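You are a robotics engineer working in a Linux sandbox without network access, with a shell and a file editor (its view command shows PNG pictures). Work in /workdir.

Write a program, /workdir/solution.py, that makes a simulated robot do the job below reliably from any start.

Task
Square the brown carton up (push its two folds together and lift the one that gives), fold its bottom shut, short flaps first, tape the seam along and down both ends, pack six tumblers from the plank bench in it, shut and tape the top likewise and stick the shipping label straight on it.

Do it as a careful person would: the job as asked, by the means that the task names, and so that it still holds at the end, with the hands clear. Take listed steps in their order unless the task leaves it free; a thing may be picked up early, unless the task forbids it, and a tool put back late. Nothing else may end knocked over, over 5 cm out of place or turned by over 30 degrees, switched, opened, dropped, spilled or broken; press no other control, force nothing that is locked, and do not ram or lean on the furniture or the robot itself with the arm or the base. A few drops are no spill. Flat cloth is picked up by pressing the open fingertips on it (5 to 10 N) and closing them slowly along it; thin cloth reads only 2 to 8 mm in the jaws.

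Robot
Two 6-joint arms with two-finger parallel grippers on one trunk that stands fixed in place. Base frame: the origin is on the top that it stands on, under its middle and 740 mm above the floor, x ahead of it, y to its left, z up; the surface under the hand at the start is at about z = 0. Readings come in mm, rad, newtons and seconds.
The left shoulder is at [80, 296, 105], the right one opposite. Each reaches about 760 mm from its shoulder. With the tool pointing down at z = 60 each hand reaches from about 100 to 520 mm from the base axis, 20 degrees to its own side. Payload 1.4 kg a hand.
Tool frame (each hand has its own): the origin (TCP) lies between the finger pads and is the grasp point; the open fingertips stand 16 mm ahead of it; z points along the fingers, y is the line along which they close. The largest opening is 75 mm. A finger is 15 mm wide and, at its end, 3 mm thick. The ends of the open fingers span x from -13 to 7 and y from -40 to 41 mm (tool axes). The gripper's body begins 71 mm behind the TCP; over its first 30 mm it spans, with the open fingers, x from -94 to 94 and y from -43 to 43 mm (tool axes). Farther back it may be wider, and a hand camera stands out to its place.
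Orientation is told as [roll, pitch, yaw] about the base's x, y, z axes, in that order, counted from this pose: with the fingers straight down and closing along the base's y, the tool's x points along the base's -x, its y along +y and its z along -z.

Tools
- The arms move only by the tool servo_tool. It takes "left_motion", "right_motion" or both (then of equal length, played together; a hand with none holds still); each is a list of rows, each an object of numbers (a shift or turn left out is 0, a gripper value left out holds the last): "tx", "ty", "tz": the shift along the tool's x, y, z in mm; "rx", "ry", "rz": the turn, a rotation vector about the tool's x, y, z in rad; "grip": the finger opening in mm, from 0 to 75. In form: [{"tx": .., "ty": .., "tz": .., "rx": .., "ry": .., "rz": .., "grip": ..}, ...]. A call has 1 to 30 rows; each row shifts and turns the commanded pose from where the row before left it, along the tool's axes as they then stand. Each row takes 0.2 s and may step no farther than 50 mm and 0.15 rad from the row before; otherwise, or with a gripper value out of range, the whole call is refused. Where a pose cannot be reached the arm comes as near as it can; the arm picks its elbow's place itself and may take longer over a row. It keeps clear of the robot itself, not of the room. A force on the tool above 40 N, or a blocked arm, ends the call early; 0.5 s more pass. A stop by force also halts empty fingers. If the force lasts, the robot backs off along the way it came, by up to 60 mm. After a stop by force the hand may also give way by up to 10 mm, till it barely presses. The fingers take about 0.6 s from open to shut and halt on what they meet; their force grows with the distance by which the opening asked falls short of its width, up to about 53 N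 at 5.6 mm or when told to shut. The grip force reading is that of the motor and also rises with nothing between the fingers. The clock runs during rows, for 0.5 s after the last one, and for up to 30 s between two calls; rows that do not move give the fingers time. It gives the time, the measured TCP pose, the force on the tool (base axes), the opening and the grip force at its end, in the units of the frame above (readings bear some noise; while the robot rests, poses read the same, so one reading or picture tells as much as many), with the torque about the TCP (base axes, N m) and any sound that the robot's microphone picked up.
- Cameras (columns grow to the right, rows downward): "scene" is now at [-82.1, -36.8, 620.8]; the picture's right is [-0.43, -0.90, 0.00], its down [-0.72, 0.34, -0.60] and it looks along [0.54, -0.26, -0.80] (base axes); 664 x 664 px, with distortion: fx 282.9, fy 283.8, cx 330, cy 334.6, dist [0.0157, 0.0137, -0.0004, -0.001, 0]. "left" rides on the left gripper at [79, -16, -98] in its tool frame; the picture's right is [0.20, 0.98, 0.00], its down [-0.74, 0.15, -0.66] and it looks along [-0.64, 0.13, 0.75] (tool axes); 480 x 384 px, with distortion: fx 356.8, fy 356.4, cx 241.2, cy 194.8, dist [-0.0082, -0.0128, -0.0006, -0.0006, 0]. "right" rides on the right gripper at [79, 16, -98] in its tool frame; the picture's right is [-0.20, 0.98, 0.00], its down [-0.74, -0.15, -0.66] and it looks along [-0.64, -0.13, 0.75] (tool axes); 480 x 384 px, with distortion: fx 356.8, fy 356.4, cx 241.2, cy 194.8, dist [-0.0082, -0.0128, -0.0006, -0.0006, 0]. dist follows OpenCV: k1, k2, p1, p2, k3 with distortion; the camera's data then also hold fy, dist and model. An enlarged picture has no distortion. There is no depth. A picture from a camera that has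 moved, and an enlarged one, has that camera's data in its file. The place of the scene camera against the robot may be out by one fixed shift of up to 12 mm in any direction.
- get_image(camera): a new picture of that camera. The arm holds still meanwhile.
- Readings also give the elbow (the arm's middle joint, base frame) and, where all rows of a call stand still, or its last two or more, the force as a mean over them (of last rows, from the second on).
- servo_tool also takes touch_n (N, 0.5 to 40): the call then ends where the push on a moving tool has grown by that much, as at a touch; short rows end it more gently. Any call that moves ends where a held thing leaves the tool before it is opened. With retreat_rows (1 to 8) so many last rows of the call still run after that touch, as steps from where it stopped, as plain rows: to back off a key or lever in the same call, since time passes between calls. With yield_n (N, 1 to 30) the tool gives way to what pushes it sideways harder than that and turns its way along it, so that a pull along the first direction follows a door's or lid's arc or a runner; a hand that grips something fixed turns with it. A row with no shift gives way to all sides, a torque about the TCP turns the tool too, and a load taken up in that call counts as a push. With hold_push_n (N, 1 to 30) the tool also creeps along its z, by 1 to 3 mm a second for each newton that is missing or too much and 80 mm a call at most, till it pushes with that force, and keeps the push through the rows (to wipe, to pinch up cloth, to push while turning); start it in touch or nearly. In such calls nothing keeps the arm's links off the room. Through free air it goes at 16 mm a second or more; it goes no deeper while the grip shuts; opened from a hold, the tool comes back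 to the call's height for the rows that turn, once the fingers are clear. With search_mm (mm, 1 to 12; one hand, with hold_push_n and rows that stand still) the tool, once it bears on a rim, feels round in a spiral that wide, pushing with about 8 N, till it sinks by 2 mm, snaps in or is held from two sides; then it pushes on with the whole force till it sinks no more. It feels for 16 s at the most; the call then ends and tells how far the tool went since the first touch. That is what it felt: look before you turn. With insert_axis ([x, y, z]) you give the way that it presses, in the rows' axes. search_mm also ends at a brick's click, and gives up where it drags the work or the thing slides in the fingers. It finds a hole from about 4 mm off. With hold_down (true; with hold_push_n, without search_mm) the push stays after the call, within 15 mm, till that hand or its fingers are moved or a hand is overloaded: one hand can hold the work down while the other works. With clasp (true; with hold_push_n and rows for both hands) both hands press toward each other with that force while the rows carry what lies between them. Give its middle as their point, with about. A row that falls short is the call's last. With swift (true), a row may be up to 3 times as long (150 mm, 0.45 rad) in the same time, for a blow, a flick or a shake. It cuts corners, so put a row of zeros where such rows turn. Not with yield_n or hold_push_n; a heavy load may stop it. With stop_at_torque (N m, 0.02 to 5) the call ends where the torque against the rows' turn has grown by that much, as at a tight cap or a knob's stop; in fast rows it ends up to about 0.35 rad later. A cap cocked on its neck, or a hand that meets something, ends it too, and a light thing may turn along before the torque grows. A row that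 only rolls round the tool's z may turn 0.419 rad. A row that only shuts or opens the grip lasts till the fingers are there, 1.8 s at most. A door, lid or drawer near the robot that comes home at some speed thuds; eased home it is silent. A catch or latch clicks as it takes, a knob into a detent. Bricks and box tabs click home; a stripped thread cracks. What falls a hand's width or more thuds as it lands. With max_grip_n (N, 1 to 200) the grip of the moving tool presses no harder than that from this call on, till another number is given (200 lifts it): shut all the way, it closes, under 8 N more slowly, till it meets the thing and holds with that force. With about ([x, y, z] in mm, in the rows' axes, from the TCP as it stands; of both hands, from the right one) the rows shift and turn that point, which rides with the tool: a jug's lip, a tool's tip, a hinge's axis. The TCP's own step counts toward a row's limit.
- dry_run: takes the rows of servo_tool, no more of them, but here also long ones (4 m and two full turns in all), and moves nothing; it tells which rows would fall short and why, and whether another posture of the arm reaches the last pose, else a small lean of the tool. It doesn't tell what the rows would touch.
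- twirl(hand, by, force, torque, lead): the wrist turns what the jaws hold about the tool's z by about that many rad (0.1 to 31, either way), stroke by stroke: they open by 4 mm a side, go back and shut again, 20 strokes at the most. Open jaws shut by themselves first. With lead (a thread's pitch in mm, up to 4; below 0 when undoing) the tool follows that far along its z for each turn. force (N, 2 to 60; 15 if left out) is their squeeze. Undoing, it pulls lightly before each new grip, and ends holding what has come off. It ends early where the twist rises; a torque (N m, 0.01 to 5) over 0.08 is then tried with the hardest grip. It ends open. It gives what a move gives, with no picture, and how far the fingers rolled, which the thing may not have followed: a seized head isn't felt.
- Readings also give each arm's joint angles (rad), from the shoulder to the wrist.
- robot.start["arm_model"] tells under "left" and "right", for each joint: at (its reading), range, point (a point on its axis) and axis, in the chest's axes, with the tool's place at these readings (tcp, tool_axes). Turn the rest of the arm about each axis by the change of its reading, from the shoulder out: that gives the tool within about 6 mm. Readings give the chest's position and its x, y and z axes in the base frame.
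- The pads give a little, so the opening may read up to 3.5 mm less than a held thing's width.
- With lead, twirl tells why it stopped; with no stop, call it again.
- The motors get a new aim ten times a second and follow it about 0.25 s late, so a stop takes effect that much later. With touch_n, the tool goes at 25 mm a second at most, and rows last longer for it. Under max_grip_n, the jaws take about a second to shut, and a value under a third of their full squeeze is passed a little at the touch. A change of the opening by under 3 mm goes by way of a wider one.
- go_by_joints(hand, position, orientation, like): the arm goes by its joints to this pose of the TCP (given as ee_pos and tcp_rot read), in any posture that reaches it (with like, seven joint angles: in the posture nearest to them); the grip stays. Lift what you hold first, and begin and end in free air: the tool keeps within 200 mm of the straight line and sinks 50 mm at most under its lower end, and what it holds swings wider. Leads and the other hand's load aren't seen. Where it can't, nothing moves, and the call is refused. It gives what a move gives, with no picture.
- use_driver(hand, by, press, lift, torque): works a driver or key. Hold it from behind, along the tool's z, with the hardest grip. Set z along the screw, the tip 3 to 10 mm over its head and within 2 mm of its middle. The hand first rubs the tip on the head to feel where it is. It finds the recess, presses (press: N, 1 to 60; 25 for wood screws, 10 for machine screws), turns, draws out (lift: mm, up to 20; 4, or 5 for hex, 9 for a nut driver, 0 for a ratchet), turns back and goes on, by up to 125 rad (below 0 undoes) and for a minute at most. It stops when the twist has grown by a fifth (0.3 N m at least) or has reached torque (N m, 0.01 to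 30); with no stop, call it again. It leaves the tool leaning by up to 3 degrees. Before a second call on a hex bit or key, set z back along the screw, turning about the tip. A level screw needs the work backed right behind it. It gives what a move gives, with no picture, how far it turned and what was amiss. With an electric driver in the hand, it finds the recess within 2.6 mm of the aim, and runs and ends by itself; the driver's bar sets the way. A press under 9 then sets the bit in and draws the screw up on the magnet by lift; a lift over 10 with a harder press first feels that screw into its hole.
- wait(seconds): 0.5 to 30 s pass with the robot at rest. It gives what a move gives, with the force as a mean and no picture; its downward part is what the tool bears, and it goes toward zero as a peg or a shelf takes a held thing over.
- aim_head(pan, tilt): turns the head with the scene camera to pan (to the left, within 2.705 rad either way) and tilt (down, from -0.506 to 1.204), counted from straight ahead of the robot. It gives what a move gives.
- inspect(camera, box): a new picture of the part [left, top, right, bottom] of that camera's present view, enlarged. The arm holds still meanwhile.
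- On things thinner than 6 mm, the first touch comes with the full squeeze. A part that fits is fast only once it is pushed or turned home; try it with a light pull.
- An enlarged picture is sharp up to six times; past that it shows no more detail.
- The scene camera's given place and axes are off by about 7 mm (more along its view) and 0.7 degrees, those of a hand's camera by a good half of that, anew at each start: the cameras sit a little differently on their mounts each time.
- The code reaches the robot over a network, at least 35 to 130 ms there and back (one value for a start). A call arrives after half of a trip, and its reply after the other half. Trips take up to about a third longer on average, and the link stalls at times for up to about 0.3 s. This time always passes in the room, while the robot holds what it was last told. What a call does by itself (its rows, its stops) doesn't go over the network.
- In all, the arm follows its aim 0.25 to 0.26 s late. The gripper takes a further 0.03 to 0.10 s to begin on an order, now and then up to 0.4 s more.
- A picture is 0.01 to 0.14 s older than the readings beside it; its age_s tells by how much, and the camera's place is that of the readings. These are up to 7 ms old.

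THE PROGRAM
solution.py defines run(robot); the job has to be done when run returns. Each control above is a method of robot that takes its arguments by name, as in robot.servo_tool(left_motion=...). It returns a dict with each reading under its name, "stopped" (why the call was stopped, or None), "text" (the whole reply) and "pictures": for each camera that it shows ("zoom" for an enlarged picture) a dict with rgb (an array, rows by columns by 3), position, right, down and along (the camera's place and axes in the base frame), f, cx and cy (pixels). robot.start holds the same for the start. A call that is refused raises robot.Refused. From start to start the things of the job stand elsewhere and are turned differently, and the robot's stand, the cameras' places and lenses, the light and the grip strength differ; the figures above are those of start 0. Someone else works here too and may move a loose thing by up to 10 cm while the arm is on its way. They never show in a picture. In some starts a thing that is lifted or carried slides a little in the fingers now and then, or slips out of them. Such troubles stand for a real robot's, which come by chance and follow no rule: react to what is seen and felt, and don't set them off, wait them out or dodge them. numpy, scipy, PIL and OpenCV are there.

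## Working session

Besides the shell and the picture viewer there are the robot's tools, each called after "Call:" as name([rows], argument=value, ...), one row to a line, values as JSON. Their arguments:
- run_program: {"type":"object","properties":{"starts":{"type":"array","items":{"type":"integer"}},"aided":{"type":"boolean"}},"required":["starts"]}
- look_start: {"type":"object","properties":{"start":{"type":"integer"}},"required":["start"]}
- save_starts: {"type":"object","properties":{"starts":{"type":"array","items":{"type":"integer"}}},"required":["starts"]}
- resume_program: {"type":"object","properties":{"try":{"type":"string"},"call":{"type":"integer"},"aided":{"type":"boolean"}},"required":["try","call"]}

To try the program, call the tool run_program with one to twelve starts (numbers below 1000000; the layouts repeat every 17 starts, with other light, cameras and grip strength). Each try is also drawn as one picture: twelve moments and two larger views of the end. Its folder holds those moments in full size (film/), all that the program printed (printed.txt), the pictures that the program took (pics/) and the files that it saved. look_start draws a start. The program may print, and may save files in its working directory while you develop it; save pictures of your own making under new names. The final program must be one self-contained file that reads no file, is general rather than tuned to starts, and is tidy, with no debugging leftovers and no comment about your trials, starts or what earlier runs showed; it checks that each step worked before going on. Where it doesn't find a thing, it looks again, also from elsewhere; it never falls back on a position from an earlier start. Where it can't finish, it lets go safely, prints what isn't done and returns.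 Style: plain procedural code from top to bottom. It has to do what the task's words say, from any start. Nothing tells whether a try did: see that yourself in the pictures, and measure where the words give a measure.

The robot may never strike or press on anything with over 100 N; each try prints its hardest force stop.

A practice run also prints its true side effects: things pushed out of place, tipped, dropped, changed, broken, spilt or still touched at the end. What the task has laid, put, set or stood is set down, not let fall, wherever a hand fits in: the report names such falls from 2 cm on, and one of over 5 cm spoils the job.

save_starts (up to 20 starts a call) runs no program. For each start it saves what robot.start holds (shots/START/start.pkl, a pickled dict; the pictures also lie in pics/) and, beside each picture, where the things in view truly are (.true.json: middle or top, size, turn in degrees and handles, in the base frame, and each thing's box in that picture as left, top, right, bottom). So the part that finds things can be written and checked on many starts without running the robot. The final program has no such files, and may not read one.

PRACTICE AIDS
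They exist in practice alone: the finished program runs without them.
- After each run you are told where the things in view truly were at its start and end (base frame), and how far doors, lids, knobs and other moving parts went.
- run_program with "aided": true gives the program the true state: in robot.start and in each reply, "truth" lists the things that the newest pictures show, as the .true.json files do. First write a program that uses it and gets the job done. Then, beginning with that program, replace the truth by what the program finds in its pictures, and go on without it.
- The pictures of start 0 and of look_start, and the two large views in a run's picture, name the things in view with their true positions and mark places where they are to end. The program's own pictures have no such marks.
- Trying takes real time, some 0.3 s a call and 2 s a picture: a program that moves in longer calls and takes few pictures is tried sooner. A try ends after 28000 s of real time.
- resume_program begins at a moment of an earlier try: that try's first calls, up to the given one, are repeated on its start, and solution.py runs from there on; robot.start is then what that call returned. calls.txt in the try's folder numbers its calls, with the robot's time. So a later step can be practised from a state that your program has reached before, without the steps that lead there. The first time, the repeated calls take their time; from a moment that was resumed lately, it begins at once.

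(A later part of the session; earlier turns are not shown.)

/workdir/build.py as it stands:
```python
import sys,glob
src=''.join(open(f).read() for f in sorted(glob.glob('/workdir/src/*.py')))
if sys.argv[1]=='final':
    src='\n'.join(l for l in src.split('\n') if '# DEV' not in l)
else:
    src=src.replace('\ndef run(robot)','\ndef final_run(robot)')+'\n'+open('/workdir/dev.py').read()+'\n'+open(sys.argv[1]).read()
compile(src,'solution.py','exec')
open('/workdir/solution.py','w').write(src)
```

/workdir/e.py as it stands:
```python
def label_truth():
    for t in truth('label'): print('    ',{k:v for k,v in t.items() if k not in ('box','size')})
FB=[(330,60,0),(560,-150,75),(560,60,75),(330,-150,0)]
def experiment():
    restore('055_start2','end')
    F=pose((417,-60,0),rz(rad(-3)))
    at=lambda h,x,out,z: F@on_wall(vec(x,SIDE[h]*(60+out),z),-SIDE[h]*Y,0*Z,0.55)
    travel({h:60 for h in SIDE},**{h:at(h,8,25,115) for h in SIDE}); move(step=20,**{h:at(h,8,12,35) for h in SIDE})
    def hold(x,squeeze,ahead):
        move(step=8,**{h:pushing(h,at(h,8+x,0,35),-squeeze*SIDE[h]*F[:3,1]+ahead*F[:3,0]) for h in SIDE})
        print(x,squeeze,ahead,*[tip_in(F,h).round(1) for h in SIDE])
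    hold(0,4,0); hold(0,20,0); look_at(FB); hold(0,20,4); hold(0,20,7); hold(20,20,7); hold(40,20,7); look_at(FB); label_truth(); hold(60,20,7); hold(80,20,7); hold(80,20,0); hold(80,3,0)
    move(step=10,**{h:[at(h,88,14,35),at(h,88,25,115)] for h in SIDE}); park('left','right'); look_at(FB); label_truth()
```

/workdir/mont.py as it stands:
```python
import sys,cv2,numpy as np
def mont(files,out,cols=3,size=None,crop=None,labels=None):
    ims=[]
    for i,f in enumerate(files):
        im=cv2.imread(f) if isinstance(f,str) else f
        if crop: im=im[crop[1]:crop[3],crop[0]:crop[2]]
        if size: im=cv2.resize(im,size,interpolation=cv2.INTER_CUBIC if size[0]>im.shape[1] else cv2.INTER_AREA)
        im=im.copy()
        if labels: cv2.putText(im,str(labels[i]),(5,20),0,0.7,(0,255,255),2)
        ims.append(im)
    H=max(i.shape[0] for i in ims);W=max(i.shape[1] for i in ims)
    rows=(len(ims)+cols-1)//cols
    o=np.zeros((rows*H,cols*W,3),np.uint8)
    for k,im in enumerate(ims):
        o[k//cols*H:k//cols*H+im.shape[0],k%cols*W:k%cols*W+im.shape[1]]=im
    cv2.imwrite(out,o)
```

```bash
cd /workdir; ls; wc -l src/*.py dev.py e.py devlib.py build.py
```

```text
__pycache__
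b
build.py
calib0.py
calib1.py
cam.py
dev.py
devlib.py
dry.py
e.py
kin.py
mont.py
mot.py
o
pickcal.py
pics
runs
sheet.py
shots
solution.py
src
start0
t.py
t2.py
v
  126 src/a_kin.py
  209 src/b_move.py
  178 src/b_room.py
  110 src/c_cam.py
   88 src/d_cal.py
  103 src/f_turn.py
   81 src/g_tumbler.py
   87 src/h_flaps.py
  103 src/i_tape.py
  150 dev.py
   13 e.py
   48 devlib.py
    8 build.py
 1304 total
```

```bash
cd /workdir; cat src/a_kin.py src/b_move.py
```

```text
import itertools

import numpy as np
import cv2
from scipy.optimize import least_squares
from scipy.spatial.distance import cdist
from scipy.spatial.transform import Rotation

# ---------------------------------------------------------------- geometry

SIDE = {'left': 1, 'right': -1}
OTHER = {'left': 'right', 'right': 'left'}
TOOL_DOWN = np.diag([-1.0, 1.0, -1.0])
Q_LOW = np.array([-2.583, -1.536, 0.035, -1.536, 0.035, -2.059])
Q_HIGH = np.array([3.019, 2.059, 3.054, 1.536, 3.107, 2.059])
UPPER_ARM, FOREARM, FOREARM_BEND, WRIST, HAND, CRANK = 264.0, 252.2, 0.2402, 74.0, 166.3, 44.0
X, Y, Z = np.eye(3)


def vec(*values):
    return np.array(values, float)


def unit(v):
    return np.asarray(v, float) / np.linalg.norm(v)


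def wrap(angle):
    return (angle + np.pi) % (2 * np.pi) - np.pi


def rx(a):
    c, s = np.cos(a), np.sin(a)
    return np.array([[1, 0, 0], [0, c, -s], [0, s, c]])


def ry(a):
    c, s = np.cos(a), np.sin(a)
    return np.array([[c, 0, s], [0, 1, 0], [-s, 0, c]])


def rz(a):
    c, s = np.cos(a), np.sin(a)
    return np.array([[c, -s, 0], [s, c, 0], [0, 0, 1]])


def turn_matrix(rotvec):
    return cv2.Rodrigues(np.asarray(rotvec, float))[0]


def turn_vector(R):
    return Rotation.from_matrix(R).as_rotvec()


def pose(position=(0, 0, 0), R=None):
    T = np.eye(4)
    T[:3, 3] = position
    if R is not None:
        T[:3, :3] = R
    return T


def inverse(T):
    return pose(-T[:3, :3].T @ T[:3, 3], T[:3, :3].T)


def apply(T, points):
    return np.asarray(points, float) @ T[:3, :3].T + T[:3, 3]


def shifted(T, by):
    return pose(T[:3, 3] + by, T[:3, :3])


def tool_axes(along, closing):
    """Tool orientation from the fingers' direction and their closing line."""
    z = unit(along)
    y = unit(closing - np.dot(closing, z) * z)
    return np.column_stack([np.cross(y, z), y, z])


def arm_chain(hand, q):
    """Tool pose and the shoulder, elbow, two wrist points and the wrist motor's end for joint angles q."""
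    s = -SIDE[hand]
    swing = rz(s * q[0])
    shoulder = vec(60, 300 * SIDE[hand], 105.1) + 20 * swing[:, 0]
    elbow = shoulder + UPPER_ARM * swing @ ry(q[1])[:, 2]
    knuckle = elbow + FOREARM * swing @ ry(q[1] + q[2] - FOREARM_BEND)[:, 2]
    B = swing @ ry(q[1] + q[2] + q[3])
    wrist = knuckle + WRIST * B[:, 2]
    R = B @ rx(s * (q[4] - np.pi / 2)) @ rz(s * q[5])
    return pose(wrist + R @ [CRANK, 0, HAND], R), np.array([shoulder, elbow, knuckle, wrist, wrist - 72 * B[:, 0]])


def fk(hand, q):
    return arm_chain(hand, q)[0]


def ik(hand, T):
    """Joint angles for a tool pose, and their least distance from a limit (below 0: out of reach)."""
    s = -SIDE[hand]
    w = T[:3, 3] - T[:3, :3] @ [CRANK, 0, HAND] - [60, 300 * SIDE[hand], 105.1]
    swing = np.arctan2(w[1], w[0])
    M = rz(-swing) @ T[:3, :3]
    side, pitch = -np.arcsin(np.clip(M[1, 2], -1, 1)), np.arctan2(M[0, 2], M[2, 2])
    N = (ry(pitch) @ rx(side)).T @ M
    u, v = np.hypot(w[0], w[1]) - 20 - WRIST * np.sin(pitch), w[2] - WRIST * np.cos(pitch)
    c = (u * u + v * v - UPPER_ARM ** 2 - FOREARM ** 2) / (2 * UPPER_ARM * FOREARM)
    bend = np.arccos(np.clip(c, -1, 1))
    q2 = np.arctan2(u, v) - np.arctan2(FOREARM * np.sin(bend), UPPER_ARM + FOREARM * np.cos(bend))
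    q3 = bend + FOREARM_BEND
    q = vec(s * swing, q2, q3, wrap(pitch - q2 - q3), np.pi / 2 + s * side, s * np.arctan2(N[1, 0], N[0, 0]))
    return q, min((q - Q_LOW).min(), (Q_HIGH - q).min(), 4 * (1 - c))


def gravity_load(hand, q):
    """Rough torque (N m) that the arm's own weight puts on each joint."""
    T, (shoulder, elbow, knuckle, wrist, _) = arm_chain(hand, q)
    places = np.array([(shoulder + elbow) / 2, (elbow + knuckle) / 2, (knuckle + wrist) / 2, wrist,
                       wrist + T[:3, :3] @ [5, 0, 80]])
    weights = 9.81e-3 * vec(1.2, 1.0, 0.45, 0.4, 0.7)
    swing = rz(-SIDE[hand] * q[0])
    load = np.zeros(6)
    for joint, first, point in ((1, 0, shoulder), (2, 1, elbow), (3, 2, knuckle)):
        load[joint] = weights[first:] @ ((places[first:] - point) @ swing[:, 0])
    return load


# ---------------------------------------------------------------- moving

STATE = {}
STIFFNESS = vec(80, 80, 80, 10.5, 10.5, 10.5)


class Trouble(Exception):
    """A step of the job could not be done."""


def begin(robot):
    STATE.update(robot=robot, reading=robot.start, scene_fix=np.eye(4),
                 sag=np.zeros(6), load={h: (0, None) for h in SIDE},
                 offset={h: np.zeros(6) for h in SIDE}, shift={h: np.zeros(3) for h in SIDE},
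                 mount={h: np.eye(4) for h in SIDE}, solids={}, astray=set(), held={h: np.zeros((0, 3)) for h in SIDE})
    STATE['command'] = {h: read_pose(h) for h in SIDE}


def read_joints(hand, reading=None):
    return np.delete((reading or STATE['reading'])[hand + '_joint angles'], 2)


def read_pose(hand, reading=None):
    reading = reading or STATE['reading']
    R = Rotation.from_euler('xyz', reading[hand + '_tcp_rot']).as_matrix() @ TOOL_DOWN
    return pose(reading[hand + '_ee_pos'], R)


def joint_error(hand, q):
    return STATE['offset'][hand] + STATE['sag'] * gravity_load(hand, q)


def to_true(hand, T):
    """Where the tool truly is when it reads T."""
    q = ik(hand, T)[0]
    return true_pose(hand, q + joint_error(hand, q))


def true_pose(hand, q):
    return shifted(fk(hand, q), STATE['shift'][hand])


def true_joints(hand, T):
    return ik(hand, shifted(T, -STATE['shift'][hand]))[0]


def motor_joints(hand, T):
    q = true_joints(hand, T)
    return q - joint_error(hand, q - joint_error(hand, q)) + load_lead(hand, q)


def load_lead(hand, q):
    """How far the motors' aims must lead for the joints to bear what the hand carries."""
    weight, centre = STATE['load'][hand]
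    return 1e-3 * weight * jacobian(hand, q, centre)[2] / STIFFNESS if weight else np.zeros(6)


def where(hand):
    return to_true(hand, read_pose(hand))


def aim(hand):
    told = ik(hand, STATE['command'][hand])[0]
    q = told + joint_error(hand, told)
    for _ in range(3):
        read = told - load_lead(hand, q)
        q = read + joint_error(hand, read)
    return true_pose(hand, q)


def jacobian(hand, q, point):
    """How a point of the tool shifts (mm) and how the tool turns for each joint."""
    T = fk(hand, q)
    others = [fk(hand, q + 1e-4 * step) for step in np.eye(6)]
    return np.array([np.r_[apply(U, point) - apply(T, point), turn_vector(U[:3, :3] @ T[:3, :3].T)]
                     for U in others]).T / 1e-4


def pushing(hand, T, push, point=(3, 0, 16)):
    """The pose to ask for so that the soft arm, held at T, pushes with that force (N) at a point of the tool."""
    q = true_joints(hand, T)
    return true_pose(hand, q + 1e-3 * jacobian(hand, q, point)[:3].T @ np.asarray(push, float) / STIFFNESS)


def force(hand):
    return vec(*STATE['reading'][hand + '_force'])


def gap(hand):
    return STATE['reading'][hand + '_finger_gap']


def reach_margin(hand, T):
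    q, margin = ik(hand, shifted(T, -STATE['shift'][hand]))
    q = q - STATE['offset'][hand]
    return min(margin, (q - Q_LOW).min(), (Q_HIGH - q).min())


def apart(A, B):
    """Distance (mm) and angle (rad) between two poses."""
    cosine = (np.trace(A[:3, :3].T @ B[:3, :3]) - 1) / 2
    return np.linalg.norm(A[:3, 3] - B[:3, 3]), np.arccos(np.clip(cosine, -1, 1))


def between(A, B, share):
    turn = turn_vector(A[:3, :3].T @ B[:3, :3])
    return pose(A[:3, 3] + share * (B[:3, 3] - A[:3, 3]), A[:3, :3] @ turn_matrix(share * turn))


def play(paths, grips=None, **options):
    """Runs the hands through equally long lists of true poses, a row each. Gives the reason of a stop."""
    count = len(next(iter(paths.values())))
    for first in range(0, count, 30):
        motions = {}
        for hand, path in paths.items():
            rows = []
            for T in path[first:first + 30]:
                goal = fk(hand, motor_joints(hand, T))
                step = inverse(STATE['command'][hand]) @ goal
                row = dict(zip(('tx', 'ty', 'tz', 'rx', 'ry', 'rz'),
                               map(float, [*step[:3, 3], *turn_vector(step[:3, :3])])))
                if grips and hand in grips:
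                    row['grip'] = float(grips[hand])
                rows.append(row)
                STATE['command'][hand] = goal
            motions[hand + '_motion'] = rows
        reading = STATE['reading'] = STATE['robot'].servo_tool(**motions, **options)
        if 'out of reach' in reading['text'] or reading['stopped']:
            print('   STOP', [l[:150] for l in reading['text'].split('\n') if ('stopped' in l and 'as was asked' not in l) or 'out of reach' in l])  # DEV
            STATE['astray'] |= set(paths)
        if reading['stopped']:
            for hand in paths:
                STATE['command'][hand] = read_pose(hand)
            return reading['stopped']
    return None


def realign(hand):
    """After a move that ended early, gives the arm its aim anew as a whole pose. Needs free air."""
    if hand in STATE['astray']:
        T = STATE['command'][hand]
        angles = Rotation.from_matrix(T[:3, :3] @ TOOL_DOWN).as_euler('xyz')
        try:
            STATE['reading'] = STATE['robot'].go_by_joints(
                hand=hand, position=T[:3, 3].tolist(), orientation=angles.tolist(),
                like=np.insert(ik(hand, T)[0], 2, 0).tolist())
            STATE['astray'].discard(hand)
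        except STATE['robot'].Refused as refusal:
            print('the %s arm keeps its aim: %s' % (hand, refusal))


def move(step=30.0, turn=0.11, grips=None, options=None, **goals):
    """Straight lines through true poses; lists for two hands are passed point by point together."""
    goals = {h: g if isinstance(g, list) else [g] for h, g in goals.items()}
    last = {h: aim(h) for h in goals}
    paths = {h: [] for h in goals}
    for k in range(max(map(len, goals.values()))):
        ends = {h: g[min(k, len(g) - 1)] for h, g in goals.items()}
        spans = np.array([apart(last[h], ends[h]) for h in goals])
        count = max(1, int(np.ceil((spans / [step, turn]).max() - 1e-6)))
        for h in goals:
            paths[h] += [between(last[h], ends[h], (i + 1) / count) for i in range(count)]
        last = ends
    for h, path in paths.items():
        if min(reach_margin(h, T) for T in path) < 0:
            raise Trouble('the %s hand cannot reach along its way' % h)
    return play(paths, grips, **(options or {}))


def steer(hand, T, push=(0, 0, 0), lead=(0, 0, 0), within=5.0, rounds=2, axes=(1, 1, 1), step=10.0):
    """Brings the fingertips to a pose against what resists, aiming beyond it by what they fall short along the axes.
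    Gives that lead, to be kept for the next stretch."""
    for _ in range(rounds):
        move(step=step, **{hand: shifted(pushing(hand, T, push), lead)})
        short = (apply(T, TIP) - apply(where(hand), TIP)) * axes
        print('      short', short.round(), end='')  # DEV
        if np.linalg.norm(short) < within:
            break
        lead = np.clip(lead + short, -25, 25)
    return lead


def bear_down(hand, T, push):
    """Presses on what lies under the fingertips at T."""
    steer(hand, T, -push * Z, rounds=3, within=3, axes=(1, 1, 0))


def joint_path(hand, waypoints, step=42.0):
    path = []
    for qa, qb in zip(waypoints, waypoints[1:]):
        probes = [true_pose(hand, qa + (qb - qa) * k / 8) for k in range(9)]
        spans = np.array([apart(A, B) for A, B in zip(probes, probes[1:])])
        count = max(1, int(np.ceil(8 * (spans / [step, step / 320]).max())))
        path += [true_pose(hand, qa + (qb - qa) * (k + 1) / count) for k in range(count)]
    return path


def swing(grips=None, **goals):
    """Moves by the joints to true joint angles."""
    paths = {h: joint_path(h, [true_joints(h, aim(h)), np.asarray(q, float)]) for h, q in goals.items()}
    count = max(map(len, paths.values()))
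    return play({h: p + p[-1:] * (count - len(p)) for h, p in paths.items()}, grips)


def set_grip(hand, opening, **options):
    play({hand: [aim(hand)]}, {hand: opening}, **options)
    return gap(hand)
```

```bash
cd /workdir; cat src/b_room.py src/c_cam.py src/d_cal.py
```

```text
# ---------------------------------------------------------------- room to move

TIP = vec(3, 0, 16)


def hand_points(hand, opening):
    """Points on the outline of a gripper and its camera, in the tool's frame."""
    points = []
    for s in (1, -1):
        for x, z, thick in ((7, 16, 2), (-4, 16, 2), (7, -15, 7), (-35, -15, 7), (7, -40, 18), (-62, -42, 18),
                            (-92, -58, 27), (-45, -58, 27), (7, -58, 27)):
            points += [(x, s * opening / 2, z), (x, s * min(opening / 2 + thick, 56), z)]
        points += [(x, s * 43, z) for x in (-92, -45, 5) for z in (-70, -95)]
    points += [(-CRANK + 30 * np.cos(a), 30 * np.sin(a), z) for a in np.arange(8) * np.pi / 4 for z in (-120, -155, -190)]
    side = -16 * SIDE[hand]
    points += [vec(90, side, -116) + 18 * s * axis for s in (1, -1) for axis in np.eye(3)]
    return np.array(points + [(x, side / 2, -123) for x in (10, 35, 60)], float)


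def line_distance(points, a, b):
    share = np.clip((points - a) @ (b - a) / ((b - a) @ (b - a)), 0, 1)
    return np.linalg.norm(points - a - share[:, None] * (b - a), axis=1).min()


def postures(hand, T, outline):
    """Points of a hand and its arm, as they truly stand and as the robot reckons them, with the thickness around each."""
    q = true_joints(hand, T)
    clouds = []
    for angles, shift in ((q, STATE['shift'][hand]), (q - joint_error(hand, q), 0)):
        tool, joints = arm_chain(hand, angles)
        arm = joints[:-1, None] + np.linspace(0, 1, 6)[:, None] * np.diff(joints, axis=0)[:, None]
        clouds.append(np.vstack([arm.reshape(-1, 3), apply(tool, outline)]) + shift)
    return clouds, np.r_[np.full(24, 36), np.zeros(len(outline))]


def body_room(hand, clouds):
    margin, foot = np.inf, vec(60, 300 * SIDE[hand], 0)
    for cloud, shift in zip(clouds, (STATE['shift'][hand], 0)):
        arm, points = cloud[:24], cloud[24:]
        margin = min(margin, line_distance(points - shift, foot, foot + 110 * Z) - 80,
                     line_distance(points, arm[0], arm[5]) - 62, line_distance(points, 0 * Z, 600 * Z) - 32,
                     line_distance(points, 0 * Z, 30 * Z) - 55, line_distance(arm, 0 * Z, 600 * Z) - 62)
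    return margin


def bench_room(cloud, outline):
    return min(cloud[24:][outline[:, 2] < -30, 2].min() - 5, cloud[12:24, 2].min() - 45)


def room(hand, T, outline):
    """The least of a pose's margins, in mm: to the bench, to the robot's own body and (scaled) to the joints' limits."""
    margin = 100 * reach_margin(hand, T)
    if margin < 0:
        return margin
    clouds = postures(hand, T, outline)[0]
    return min(margin, body_room(hand, clouds), bench_room(clouds[0], outline))


def pushing_room(hand, T, push, opening=0):
    """The margin to the robot's own body and to the joints' limits of the aim for a push."""
    T = pushing(hand, T, push)
    return min(100 * reach_margin(hand, T) + 15, body_room(hand, postures(hand, T, hand_points(hand, opening))[0][1:] * 2))


def raised(hand, T, height):
    """The pose that much higher, leaning away from the arm's base as little as the wrist allows."""
    across = unit(np.cross(T[:3, 3] - [60, 300 * SIDE[hand], 0], Z))
    poses = [pose(T[:3, 3] + height * Z, turn_matrix(tilt * across) @ T[:3, :3]) for tilt in np.arange(0, 0.8, 0.04)]
    return next((U for U in poses if reach_margin(hand, U) > 0.08), poses[0])


def solid(centre, yaw, size):
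    """An upright box that the arms keep clear of."""
    return inverse(pose(centre, rz(yaw))), np.asarray(size, float) / 2


def solid_distance(points, box):
    over = np.abs(apply(box[0], points)) - box[1]
    return np.linalg.norm(np.maximum(over, 0), axis=-1) + np.minimum(over.max(-1), 0)


def arm_at(hand, T=None, opening=None):
    """The points of an arm, for the other one to keep clear of."""
    return postures(hand, aim(hand) if T is None else T, hand_points(hand, gap(hand) if opening is None else opening))


def clearance(hand, T, outline, ignore=(), other=None, floor=-np.inf):
    """Like room, and also to the things on the bench, to the other arm, and of the lowest point to a floor."""
    margin = 100 * reach_margin(hand, T)
    if margin < 0:
        return margin - 30
    clouds, thick = postures(hand, T, outline)
    margin = min(margin + 15, body_room(hand, clouds), bench_room(clouds[0], outline))
    load = apply(T, STATE['held'][hand])
    points, around = np.vstack([clouds[0], load]), np.r_[thick, np.zeros(len(load))]
    margin = min(margin, points[:, 2].min() - floor)
    for name, box in STATE['solids'].items():
        if name not in ignore:
            margin = min(margin, (solid_distance(points, box) - around).min())
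    if other is not None:
        for own, size, theirs in ((points, around, other[0][0]), (clouds[1], thick, other[0][1])):
            margin = min(margin, (cdist(own, theirs) - size[:, None] - other[1]).min() - 10)
    return margin


def joint_ways(first, last):
    """Lists of joint angles to pass: straight, then more and more raised, then by ever wider detours."""
    yield [first, last]
    lift = vec(0, 1, 1, 1, 1, 0)
    for up, over in sorted(itertools.product((0, 0.3, 0.6, 1), repeat=2), key=sum)[1:]:
        yield [first] + [q + share * lift * (PARKED - q) for q, share in ((first, up), (last, over)) if share] + [last]
    chance = np.random.default_rng(0)
    for spread in np.linspace(0.15, 0.7, 300):
        vias = first + np.outer((0.3, 0.7), last - first) + spread * (chance.normal(size=6) + chance.normal(size=(2, 6)) / 2)
        yield [first, *np.clip(vias, Q_LOW + 0.25, Q_HIGH - 0.25), last]


def plan_way(hand, goal, opening, other):
    """The first of these ways that keeps 25 mm from everything, or as much as its ends allow."""
    outline = hand_points(hand, opening)
    ends = [(T[:3, 3], clearance(hand, T, outline, other=other, floor=0)) for T in (aim(hand), goal)]
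    best = (-np.inf, None)
    for way in joint_ways(true_joints(hand, aim(hand)), true_joints(hand, goal)):
        spare = np.inf
        for q in np.vstack([np.linspace(a, b, 2 + int(np.abs(b - a).max() / 0.07))[1:] for a, b in zip(way, way[1:])]):
            T = true_pose(hand, q)
            needed = min(25, *(margin - 4 + 0.15 * np.linalg.norm(T[:3, 3] - end) for end, margin in ends))
            spare = min(spare, clearance(hand, T, outline, other=other, floor=0) - needed)
            if spare < best[0]:
                break
        best = max(best, (spare, way), key=lambda option: option[0])
        if spare >= 0:
            break
    if best[0] < 0 or min(m for _, m in ends) < 8: print('   tight way', hand, round(best[0]), [round(m) for _, m in ends])  # DEV
    if best[0] < -18:
        raise Trouble('no free way for the %s arm' % hand)
    return joint_path(hand, best[1])


def travel(grips=None, **goals):
    """Takes one hand or both through free air to poses that may lie far off."""
    paths = {}
    for hand, goal in goals.items():
        if reach_margin(hand, goal) < 0:
            raise Trouble('the %s hand cannot reach its goal' % hand)
        opening = max((grips or {}).get(hand, 0), gap(hand))
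        paths[hand] = plan_way(hand, goal, opening, None if OTHER[hand] in goals else arm_at(OTHER[hand]))
    count = max(map(len, paths.values()))
    paths = {h: p + p[-1:] * (count - len(p)) for h, p in paths.items()}
    if len(paths) == 2 and min(clearance('left', A, hand_points('left', 75), STATE['solids'], arm_at('right', B, 75))
                               for A, B in list(zip(paths['left'], paths['right']))[2:-2] or [goals.values()]) < 0:
        for hand, goal in goals.items():
            travel(grips, **{hand: goal})
    elif play(paths, grips):
        raise Trouble('an arm met something on its way')
    for hand in goals:
        realign(hand)


def park(*hands):
    travel(**{h: true_pose(h, PARKED) for h in hands})


def roomiest(hand, ways, opening=0, ignore=(), other=None, extra=lambda T: np.inf):
    """Of several lists of poses, the first with ample clearance or else the clearest, and its margin."""
    outline = hand_points(hand, opening)
    best = (-np.inf, None)
    for way in ways:
        margin = 25
        for T in way:
            margin = min(margin, clearance(hand, T, outline, ignore, other), extra(T))
            if margin <= best[0]:
                break
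        else:
            best = (margin, way)
    return best


# ---------------------------------------------------------------- cameras

def camera_from(picture):
    """A picture with its camera's pose as told by the robot."""
    return {'rgb': picture['rgb'], 'dist': np.array(picture.get('dist', np.zeros(5)), float),
            'K': np.array([[picture['f'], 0, picture['cx']], [0, picture.get('fy', picture['f']), picture['cy']], [0, 0, 1]]),
            'T': pose(picture['position'], Rotation.from_matrix(
                np.column_stack([picture['right'], picture['down'], picture['along']])).as_matrix())}


def look(name, box=None):
    """A new picture (enlarged if a box is given) with the calibrated pose of its camera."""
    if box is None:
        reading = STATE['robot'].get_image(camera=name)
    else:
        reading = STATE['robot'].inspect(camera=name, box=[float(b) for b in box])
    view = camera_from(reading['pictures'][name if box is None else 'zoom'])
    if name == 'scene':
        view['T'] = view['T'] @ STATE['scene_fix']
    else:
        view['in_tool'] = inverse(read_pose(name)) @ view['T'] @ STATE['mount'][name]
        view['T'] = where(name) @ view['in_tool']
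    STATE['truth'] = reading.get('truth')  # DEV
    DEV_VIEW(name, view)  # DEV
    return view


def project(view, points):
    c = apply(inverse(view['T']), points)
    x, y = c[..., 0] / np.maximum(c[..., 2], 1e-3), c[..., 1] / np.maximum(c[..., 2], 1e-3)
    k1, k2, p1, p2, k3 = view['dist']
    if view['dist'].any():
        x, y = np.clip(x, -3, 3), np.clip(y, -3, 3)
        r2 = np.minimum(x * x + y * y, 3.5)
        g = 1 + r2 * (k1 + r2 * (k2 + r2 * k3))
        x, y = x * g + 2 * p1 * x * y + p2 * (r2 + 2 * x * x), y * g + p1 * (r2 + 2 * y * y) + 2 * p2 * x * y
    K = view['K']
    return np.stack([K[0, 0] * x + K[0, 2], K[1, 1] * y + K[1, 2]], -1)


def camera_rays(view, pixels):
    flat = cv2.undistortPoints(np.asarray(pixels, float).reshape(-1, 1, 2), view['K'], view['dist']).reshape(-1, 2)
    return np.column_stack([flat, np.ones(len(flat))])


def hit_level(T, rays, z=0.0):
    d = rays @ T[:3, :3].T
    return T[:3, 3] + d * ((z - T[2, 3]) / np.minimum(d[:, 2], -1e-6))[:, None]


def on_level(view, pixels, z=0.0):
    return hit_level(view['T'], camera_rays(view, pixels), z)


def sample(view, points, image=None):
    """The picture's values at points in space, and whether they lie in it."""
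    image = view['rgb'] if image is None else image
    uv = project(view, points).astype(np.float32)
    inside = (uv >= 0).all(-1) & (uv[..., 0] <= image.shape[1] - 1) & (uv[..., 1] <= image.shape[0] - 1)
    return cv2.remap(image, uv[..., 0], uv[..., 1], cv2.INTER_LINEAR, borderMode=cv2.BORDER_REPLICATE), inside


def level_grid(x0, x1, y0, y1, cell, z=0.0):
    """Points of a level plane, laid out as seen from above with x up and y to the left."""
    xs, ys = np.meshgrid(np.arange(x1, x0, -cell), np.arange(y1, y0, -cell), indexing='ij')
    return np.stack([xs, ys, np.full(xs.shape, float(z))], -1)


def look_at(points, margin=12, least=110):
    """An enlarged scene picture that holds these points."""
    whole = STATE['overview']
    uv = project(whole, points).reshape(-1, 2)
    size = whole['rgb'].shape[0]
    side = min(size, max(least, np.ptp(uv, axis=0).max() + 2 * margin))
    corner = np.clip((uv.min(0) + uv.max(0) - side) / 2, 0, size - side)
    return look('scene', [*corner, *(corner + side)])


def bench_features(view, grid):
    """Features of the bench's grain: their places on the bench and their descriptors."""
    image, inside = sample(view, grid)
    grey = np.log(cv2.cvtColor(image, cv2.COLOR_RGB2GRAY).astype(np.float32) + 10)
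    grey = cv2.GaussianBlur(grey, (0, 0), 1.2) - cv2.GaussianBlur(grey, (0, 0), 15)
    soft = cv2.GaussianBlur(image, (0, 0), 3).astype(np.float32)
    brown = soft[..., 0] > 1.3 * soft[..., 2] + 5
    mask = cv2.erode((inside & brown).astype(np.uint8), np.ones((13, 13), np.uint8))
    keys, descriptors = cv2.SIFT_create(contrastThreshold=0.02).detectAndCompute(
        np.clip(128 + 500 * grey, 0, 255).astype(np.uint8), mask)
    if descriptors is None:
        return np.zeros((0, 3)), np.zeros((0, 128), np.float32)
    at = np.array([k.pt for k in keys])
    return grid[0, 0] + at[:, 1:] * (grid[1, 0] - grid[0, 0]) + at[:, :1] * (grid[0, 1] - grid[0, 0]), descriptors


def match_features(a, b, within):
    """Pairs of bench points from two feature sets that agree on one plane."""
    if min(len(a[0]), len(b[0])) < 10:
        return None
    near = np.zeros((len(a[0]), len(b[0])), np.uint8)
    for i, place in enumerate(a[0]):
        near[i] = np.abs(b[0][:, :2] - place[:2]).max(1) < within
    pairs = np.array([(m[0].queryIdx, m[0].trainIdx) for m in cv2.BFMatcher().knnMatch(a[1], b[1], 2, near)
                      if m and m[0].distance < (0.75 * m[1].distance if len(m) == 2 else 260)])
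    if len(pairs) < 20:
        return None
    pa, pb = a[0][pairs[:, 0]], b[0][pairs[:, 1]]
    good = cv2.findHomography(pa[:, :2], pb[:, :2], cv2.RANSAC, 2.0)[1].ravel() > 0
    return (pa[good], pb[good]) if good.sum() >= 20 else None


# ---------------------------------------------------------------- calibration

HOME = vec(0.0, 0.44, 1.3, 1.42, 1.57, 0.0)
PARKED = vec(0.15, -0.55, 1.2, 1.1, 1.57, 0.0)
HEAD = (-0.25, 1.0)
BENCH_TILES = [(60, 300, -330, -10), (60, 300, -10, 310), (300, 580, -330, -10), (300, 580, -10, 310)]
CALIBRATION_POSES = [(0.87, -0.13, 1.78, 1.4, 1.6, -1.68), (1.03, -0.46, 1.81, 1.09, 2.15, -1.8),
                     (1.05, -0.31, 2.24, 0.61, 2.28, -1.49), (1.49, 0.29, 1.46, 1.38, 2.34, -1.82),
                     (1.2, -0.1, 1.8, 1.2, 2.0, -0.7), (0.9, -0.2, 1.9, 1.35, 1.5, 0.2),
                     (0.78, 0.47, 1.44, 1.4, 0.82, 1.14), (1.0, 0.16, 1.28, 1.34, 1.66, 1.82),
                     (0.5, -0.46, 2.17, 0.5, 0.81, 1.83), (0.39, -0.01, 1.91, 1.26, 0.99, 1.79)]


def calibrated_poses(x, scene_T, hand_views):
    """The cameras' poses for a guess x of all errors, each in units of its usual size."""
    fix = {'scene_fix': pose(9 * x[:3], turn_matrix(0.01 * x[3:6])), 'offset': {}, 'shift': {}, 'mount': {},
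           'sag': 0.003 * np.r_[0, 0.4 + 0.6 * x[6], 1.5 + x[7], 1.5 + 2 * x[8], 0, 0]}
    for hand, own in (('left', x[9:24]), ('right', x[24:39])):
        fix['offset'][hand] = own[:6] * [0.02, 0.02, 0.025, 0.06, 0.04, 0.04]
        fix['mount'][hand] = pose(3 * own[6:9], turn_matrix(0.006 * own[9:12]))
        fix['shift'][hand] = 6 * own[12:] + (fk(hand, HOME) - fk(hand, HOME + fix['offset'][hand]))[:3, 3]
    poses = []
    for view in hand_views:
        hand = view['hand']
        tool = fk(hand, view['q'] + fix['offset'][hand] + fix['sag'] * view['load'])
        poses.append(shifted(tool, fix['shift'][hand]) @ view['in_tool'] @ fix['mount'][hand])
    return fix, scene_T @ fix['scene_fix'], poses


def calibration_errors(x, scene_T, hand_views):
    _, scene, poses = calibrated_poses(x, scene_T, hand_views)
    errors = []
    for view, T in zip(hand_views, poses):
        seen = apply(inverse(T), hit_level(scene, view['scene_rays']))
        errors.append((seen[:, :2] / seen[:, 2:] - view['rays'][:, :2] / view['rays'][:, 2:]).ravel() * 350)
    return np.concatenate(errors)


def solve_calibration(tiles, hand_views):
    scene_T, x = tiles[0]['T'], np.zeros(39)
    grid = level_grid(40, 580, -350, 330, 1.0)
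    for within, scales in ((110, (10, 2)), (6, (1.5,))):
        _, scene, poses = calibrated_poses(x, scene_T, hand_views)
        places, descriptors = [], []
        for tile, (x0, x1, y0, y1) in zip(tiles, BENCH_TILES):
            found = bench_features(tile | {'T': scene}, level_grid(x0 - 15, x1 + 15, y0 - 15, y1 + 15, 1.0))
            own = ((found[0][:, :2] >= [x0, y0]) & (found[0][:, :2] < [x1, y1])).all(1)
            places.append(found[0][own])
            descriptors.append(found[1][own])
        bench = np.vstack(places), np.vstack(descriptors)
        useful = []
        for view, T in zip(hand_views, poses):
            pairs = match_features(bench_features(view | {'T': T}, grid), bench, within)
            if pairs is not None:
                some = np.linspace(0, len(pairs[0]) - 1, min(50, len(pairs[0]))).astype(int)
                useful.append(view | {'rays': apply(inverse(T), pairs[0][some]),
                                      'scene_rays': apply(inverse(scene), pairs[1][some])})
        if min(sum(v['hand'] == hand for v in useful) for hand in SIDE) < 5:
            raise Trouble('the hand cameras do not make out the bench')
        for scale in scales:
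            def cost(x):
                e = calibration_errors(x, scene_T, useful)
                return np.r_[np.sign(e) * scale * np.sqrt(np.log1p((e / scale) ** 2)) / 3, x]
            x = least_squares(cost, x, max_nfev=12).x
        spread = np.median(np.abs(calibration_errors(x, scene_T, useful)))
        print('calibration', len(useful), spread, x.round(1))  # DEV
    if spread > 2:
        raise Trouble('the cameras do not agree with the arms')
    return calibrated_poses(x, scene_T, hand_views)[0]


def calibrate():
    """Finds the joints' offsets and the cameras' true places from the bench's grain, seen by all cameras."""
    swing(left=PARKED, right=PARKED)
    STATE['robot'].aim_head(pan=HEAD[0], tilt=HEAD[1])
    overview = STATE['overview'] = look('scene')
    tiles = [look_at(level_grid(x0 - 15, x1 + 15, y0 - 15, y1 + 15, 10)) for x0, x1, y0, y1 in BENCH_TILES]
    hand_views = []
    for hand in SIDE:
        for goal in CALIBRATION_POSES:
            swing(**{hand: goal})
            q = ik(hand, read_pose(hand))[0]
            hand_views.append(look(hand) | {'hand': hand, 'q': q, 'load': gravity_load(hand, q)})
        swing(**{hand: PARKED})
    STATE.update(solve_calibration(tiles, hand_views))
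    overview['T'] = overview['T'] @ STATE['scene_fix']
```

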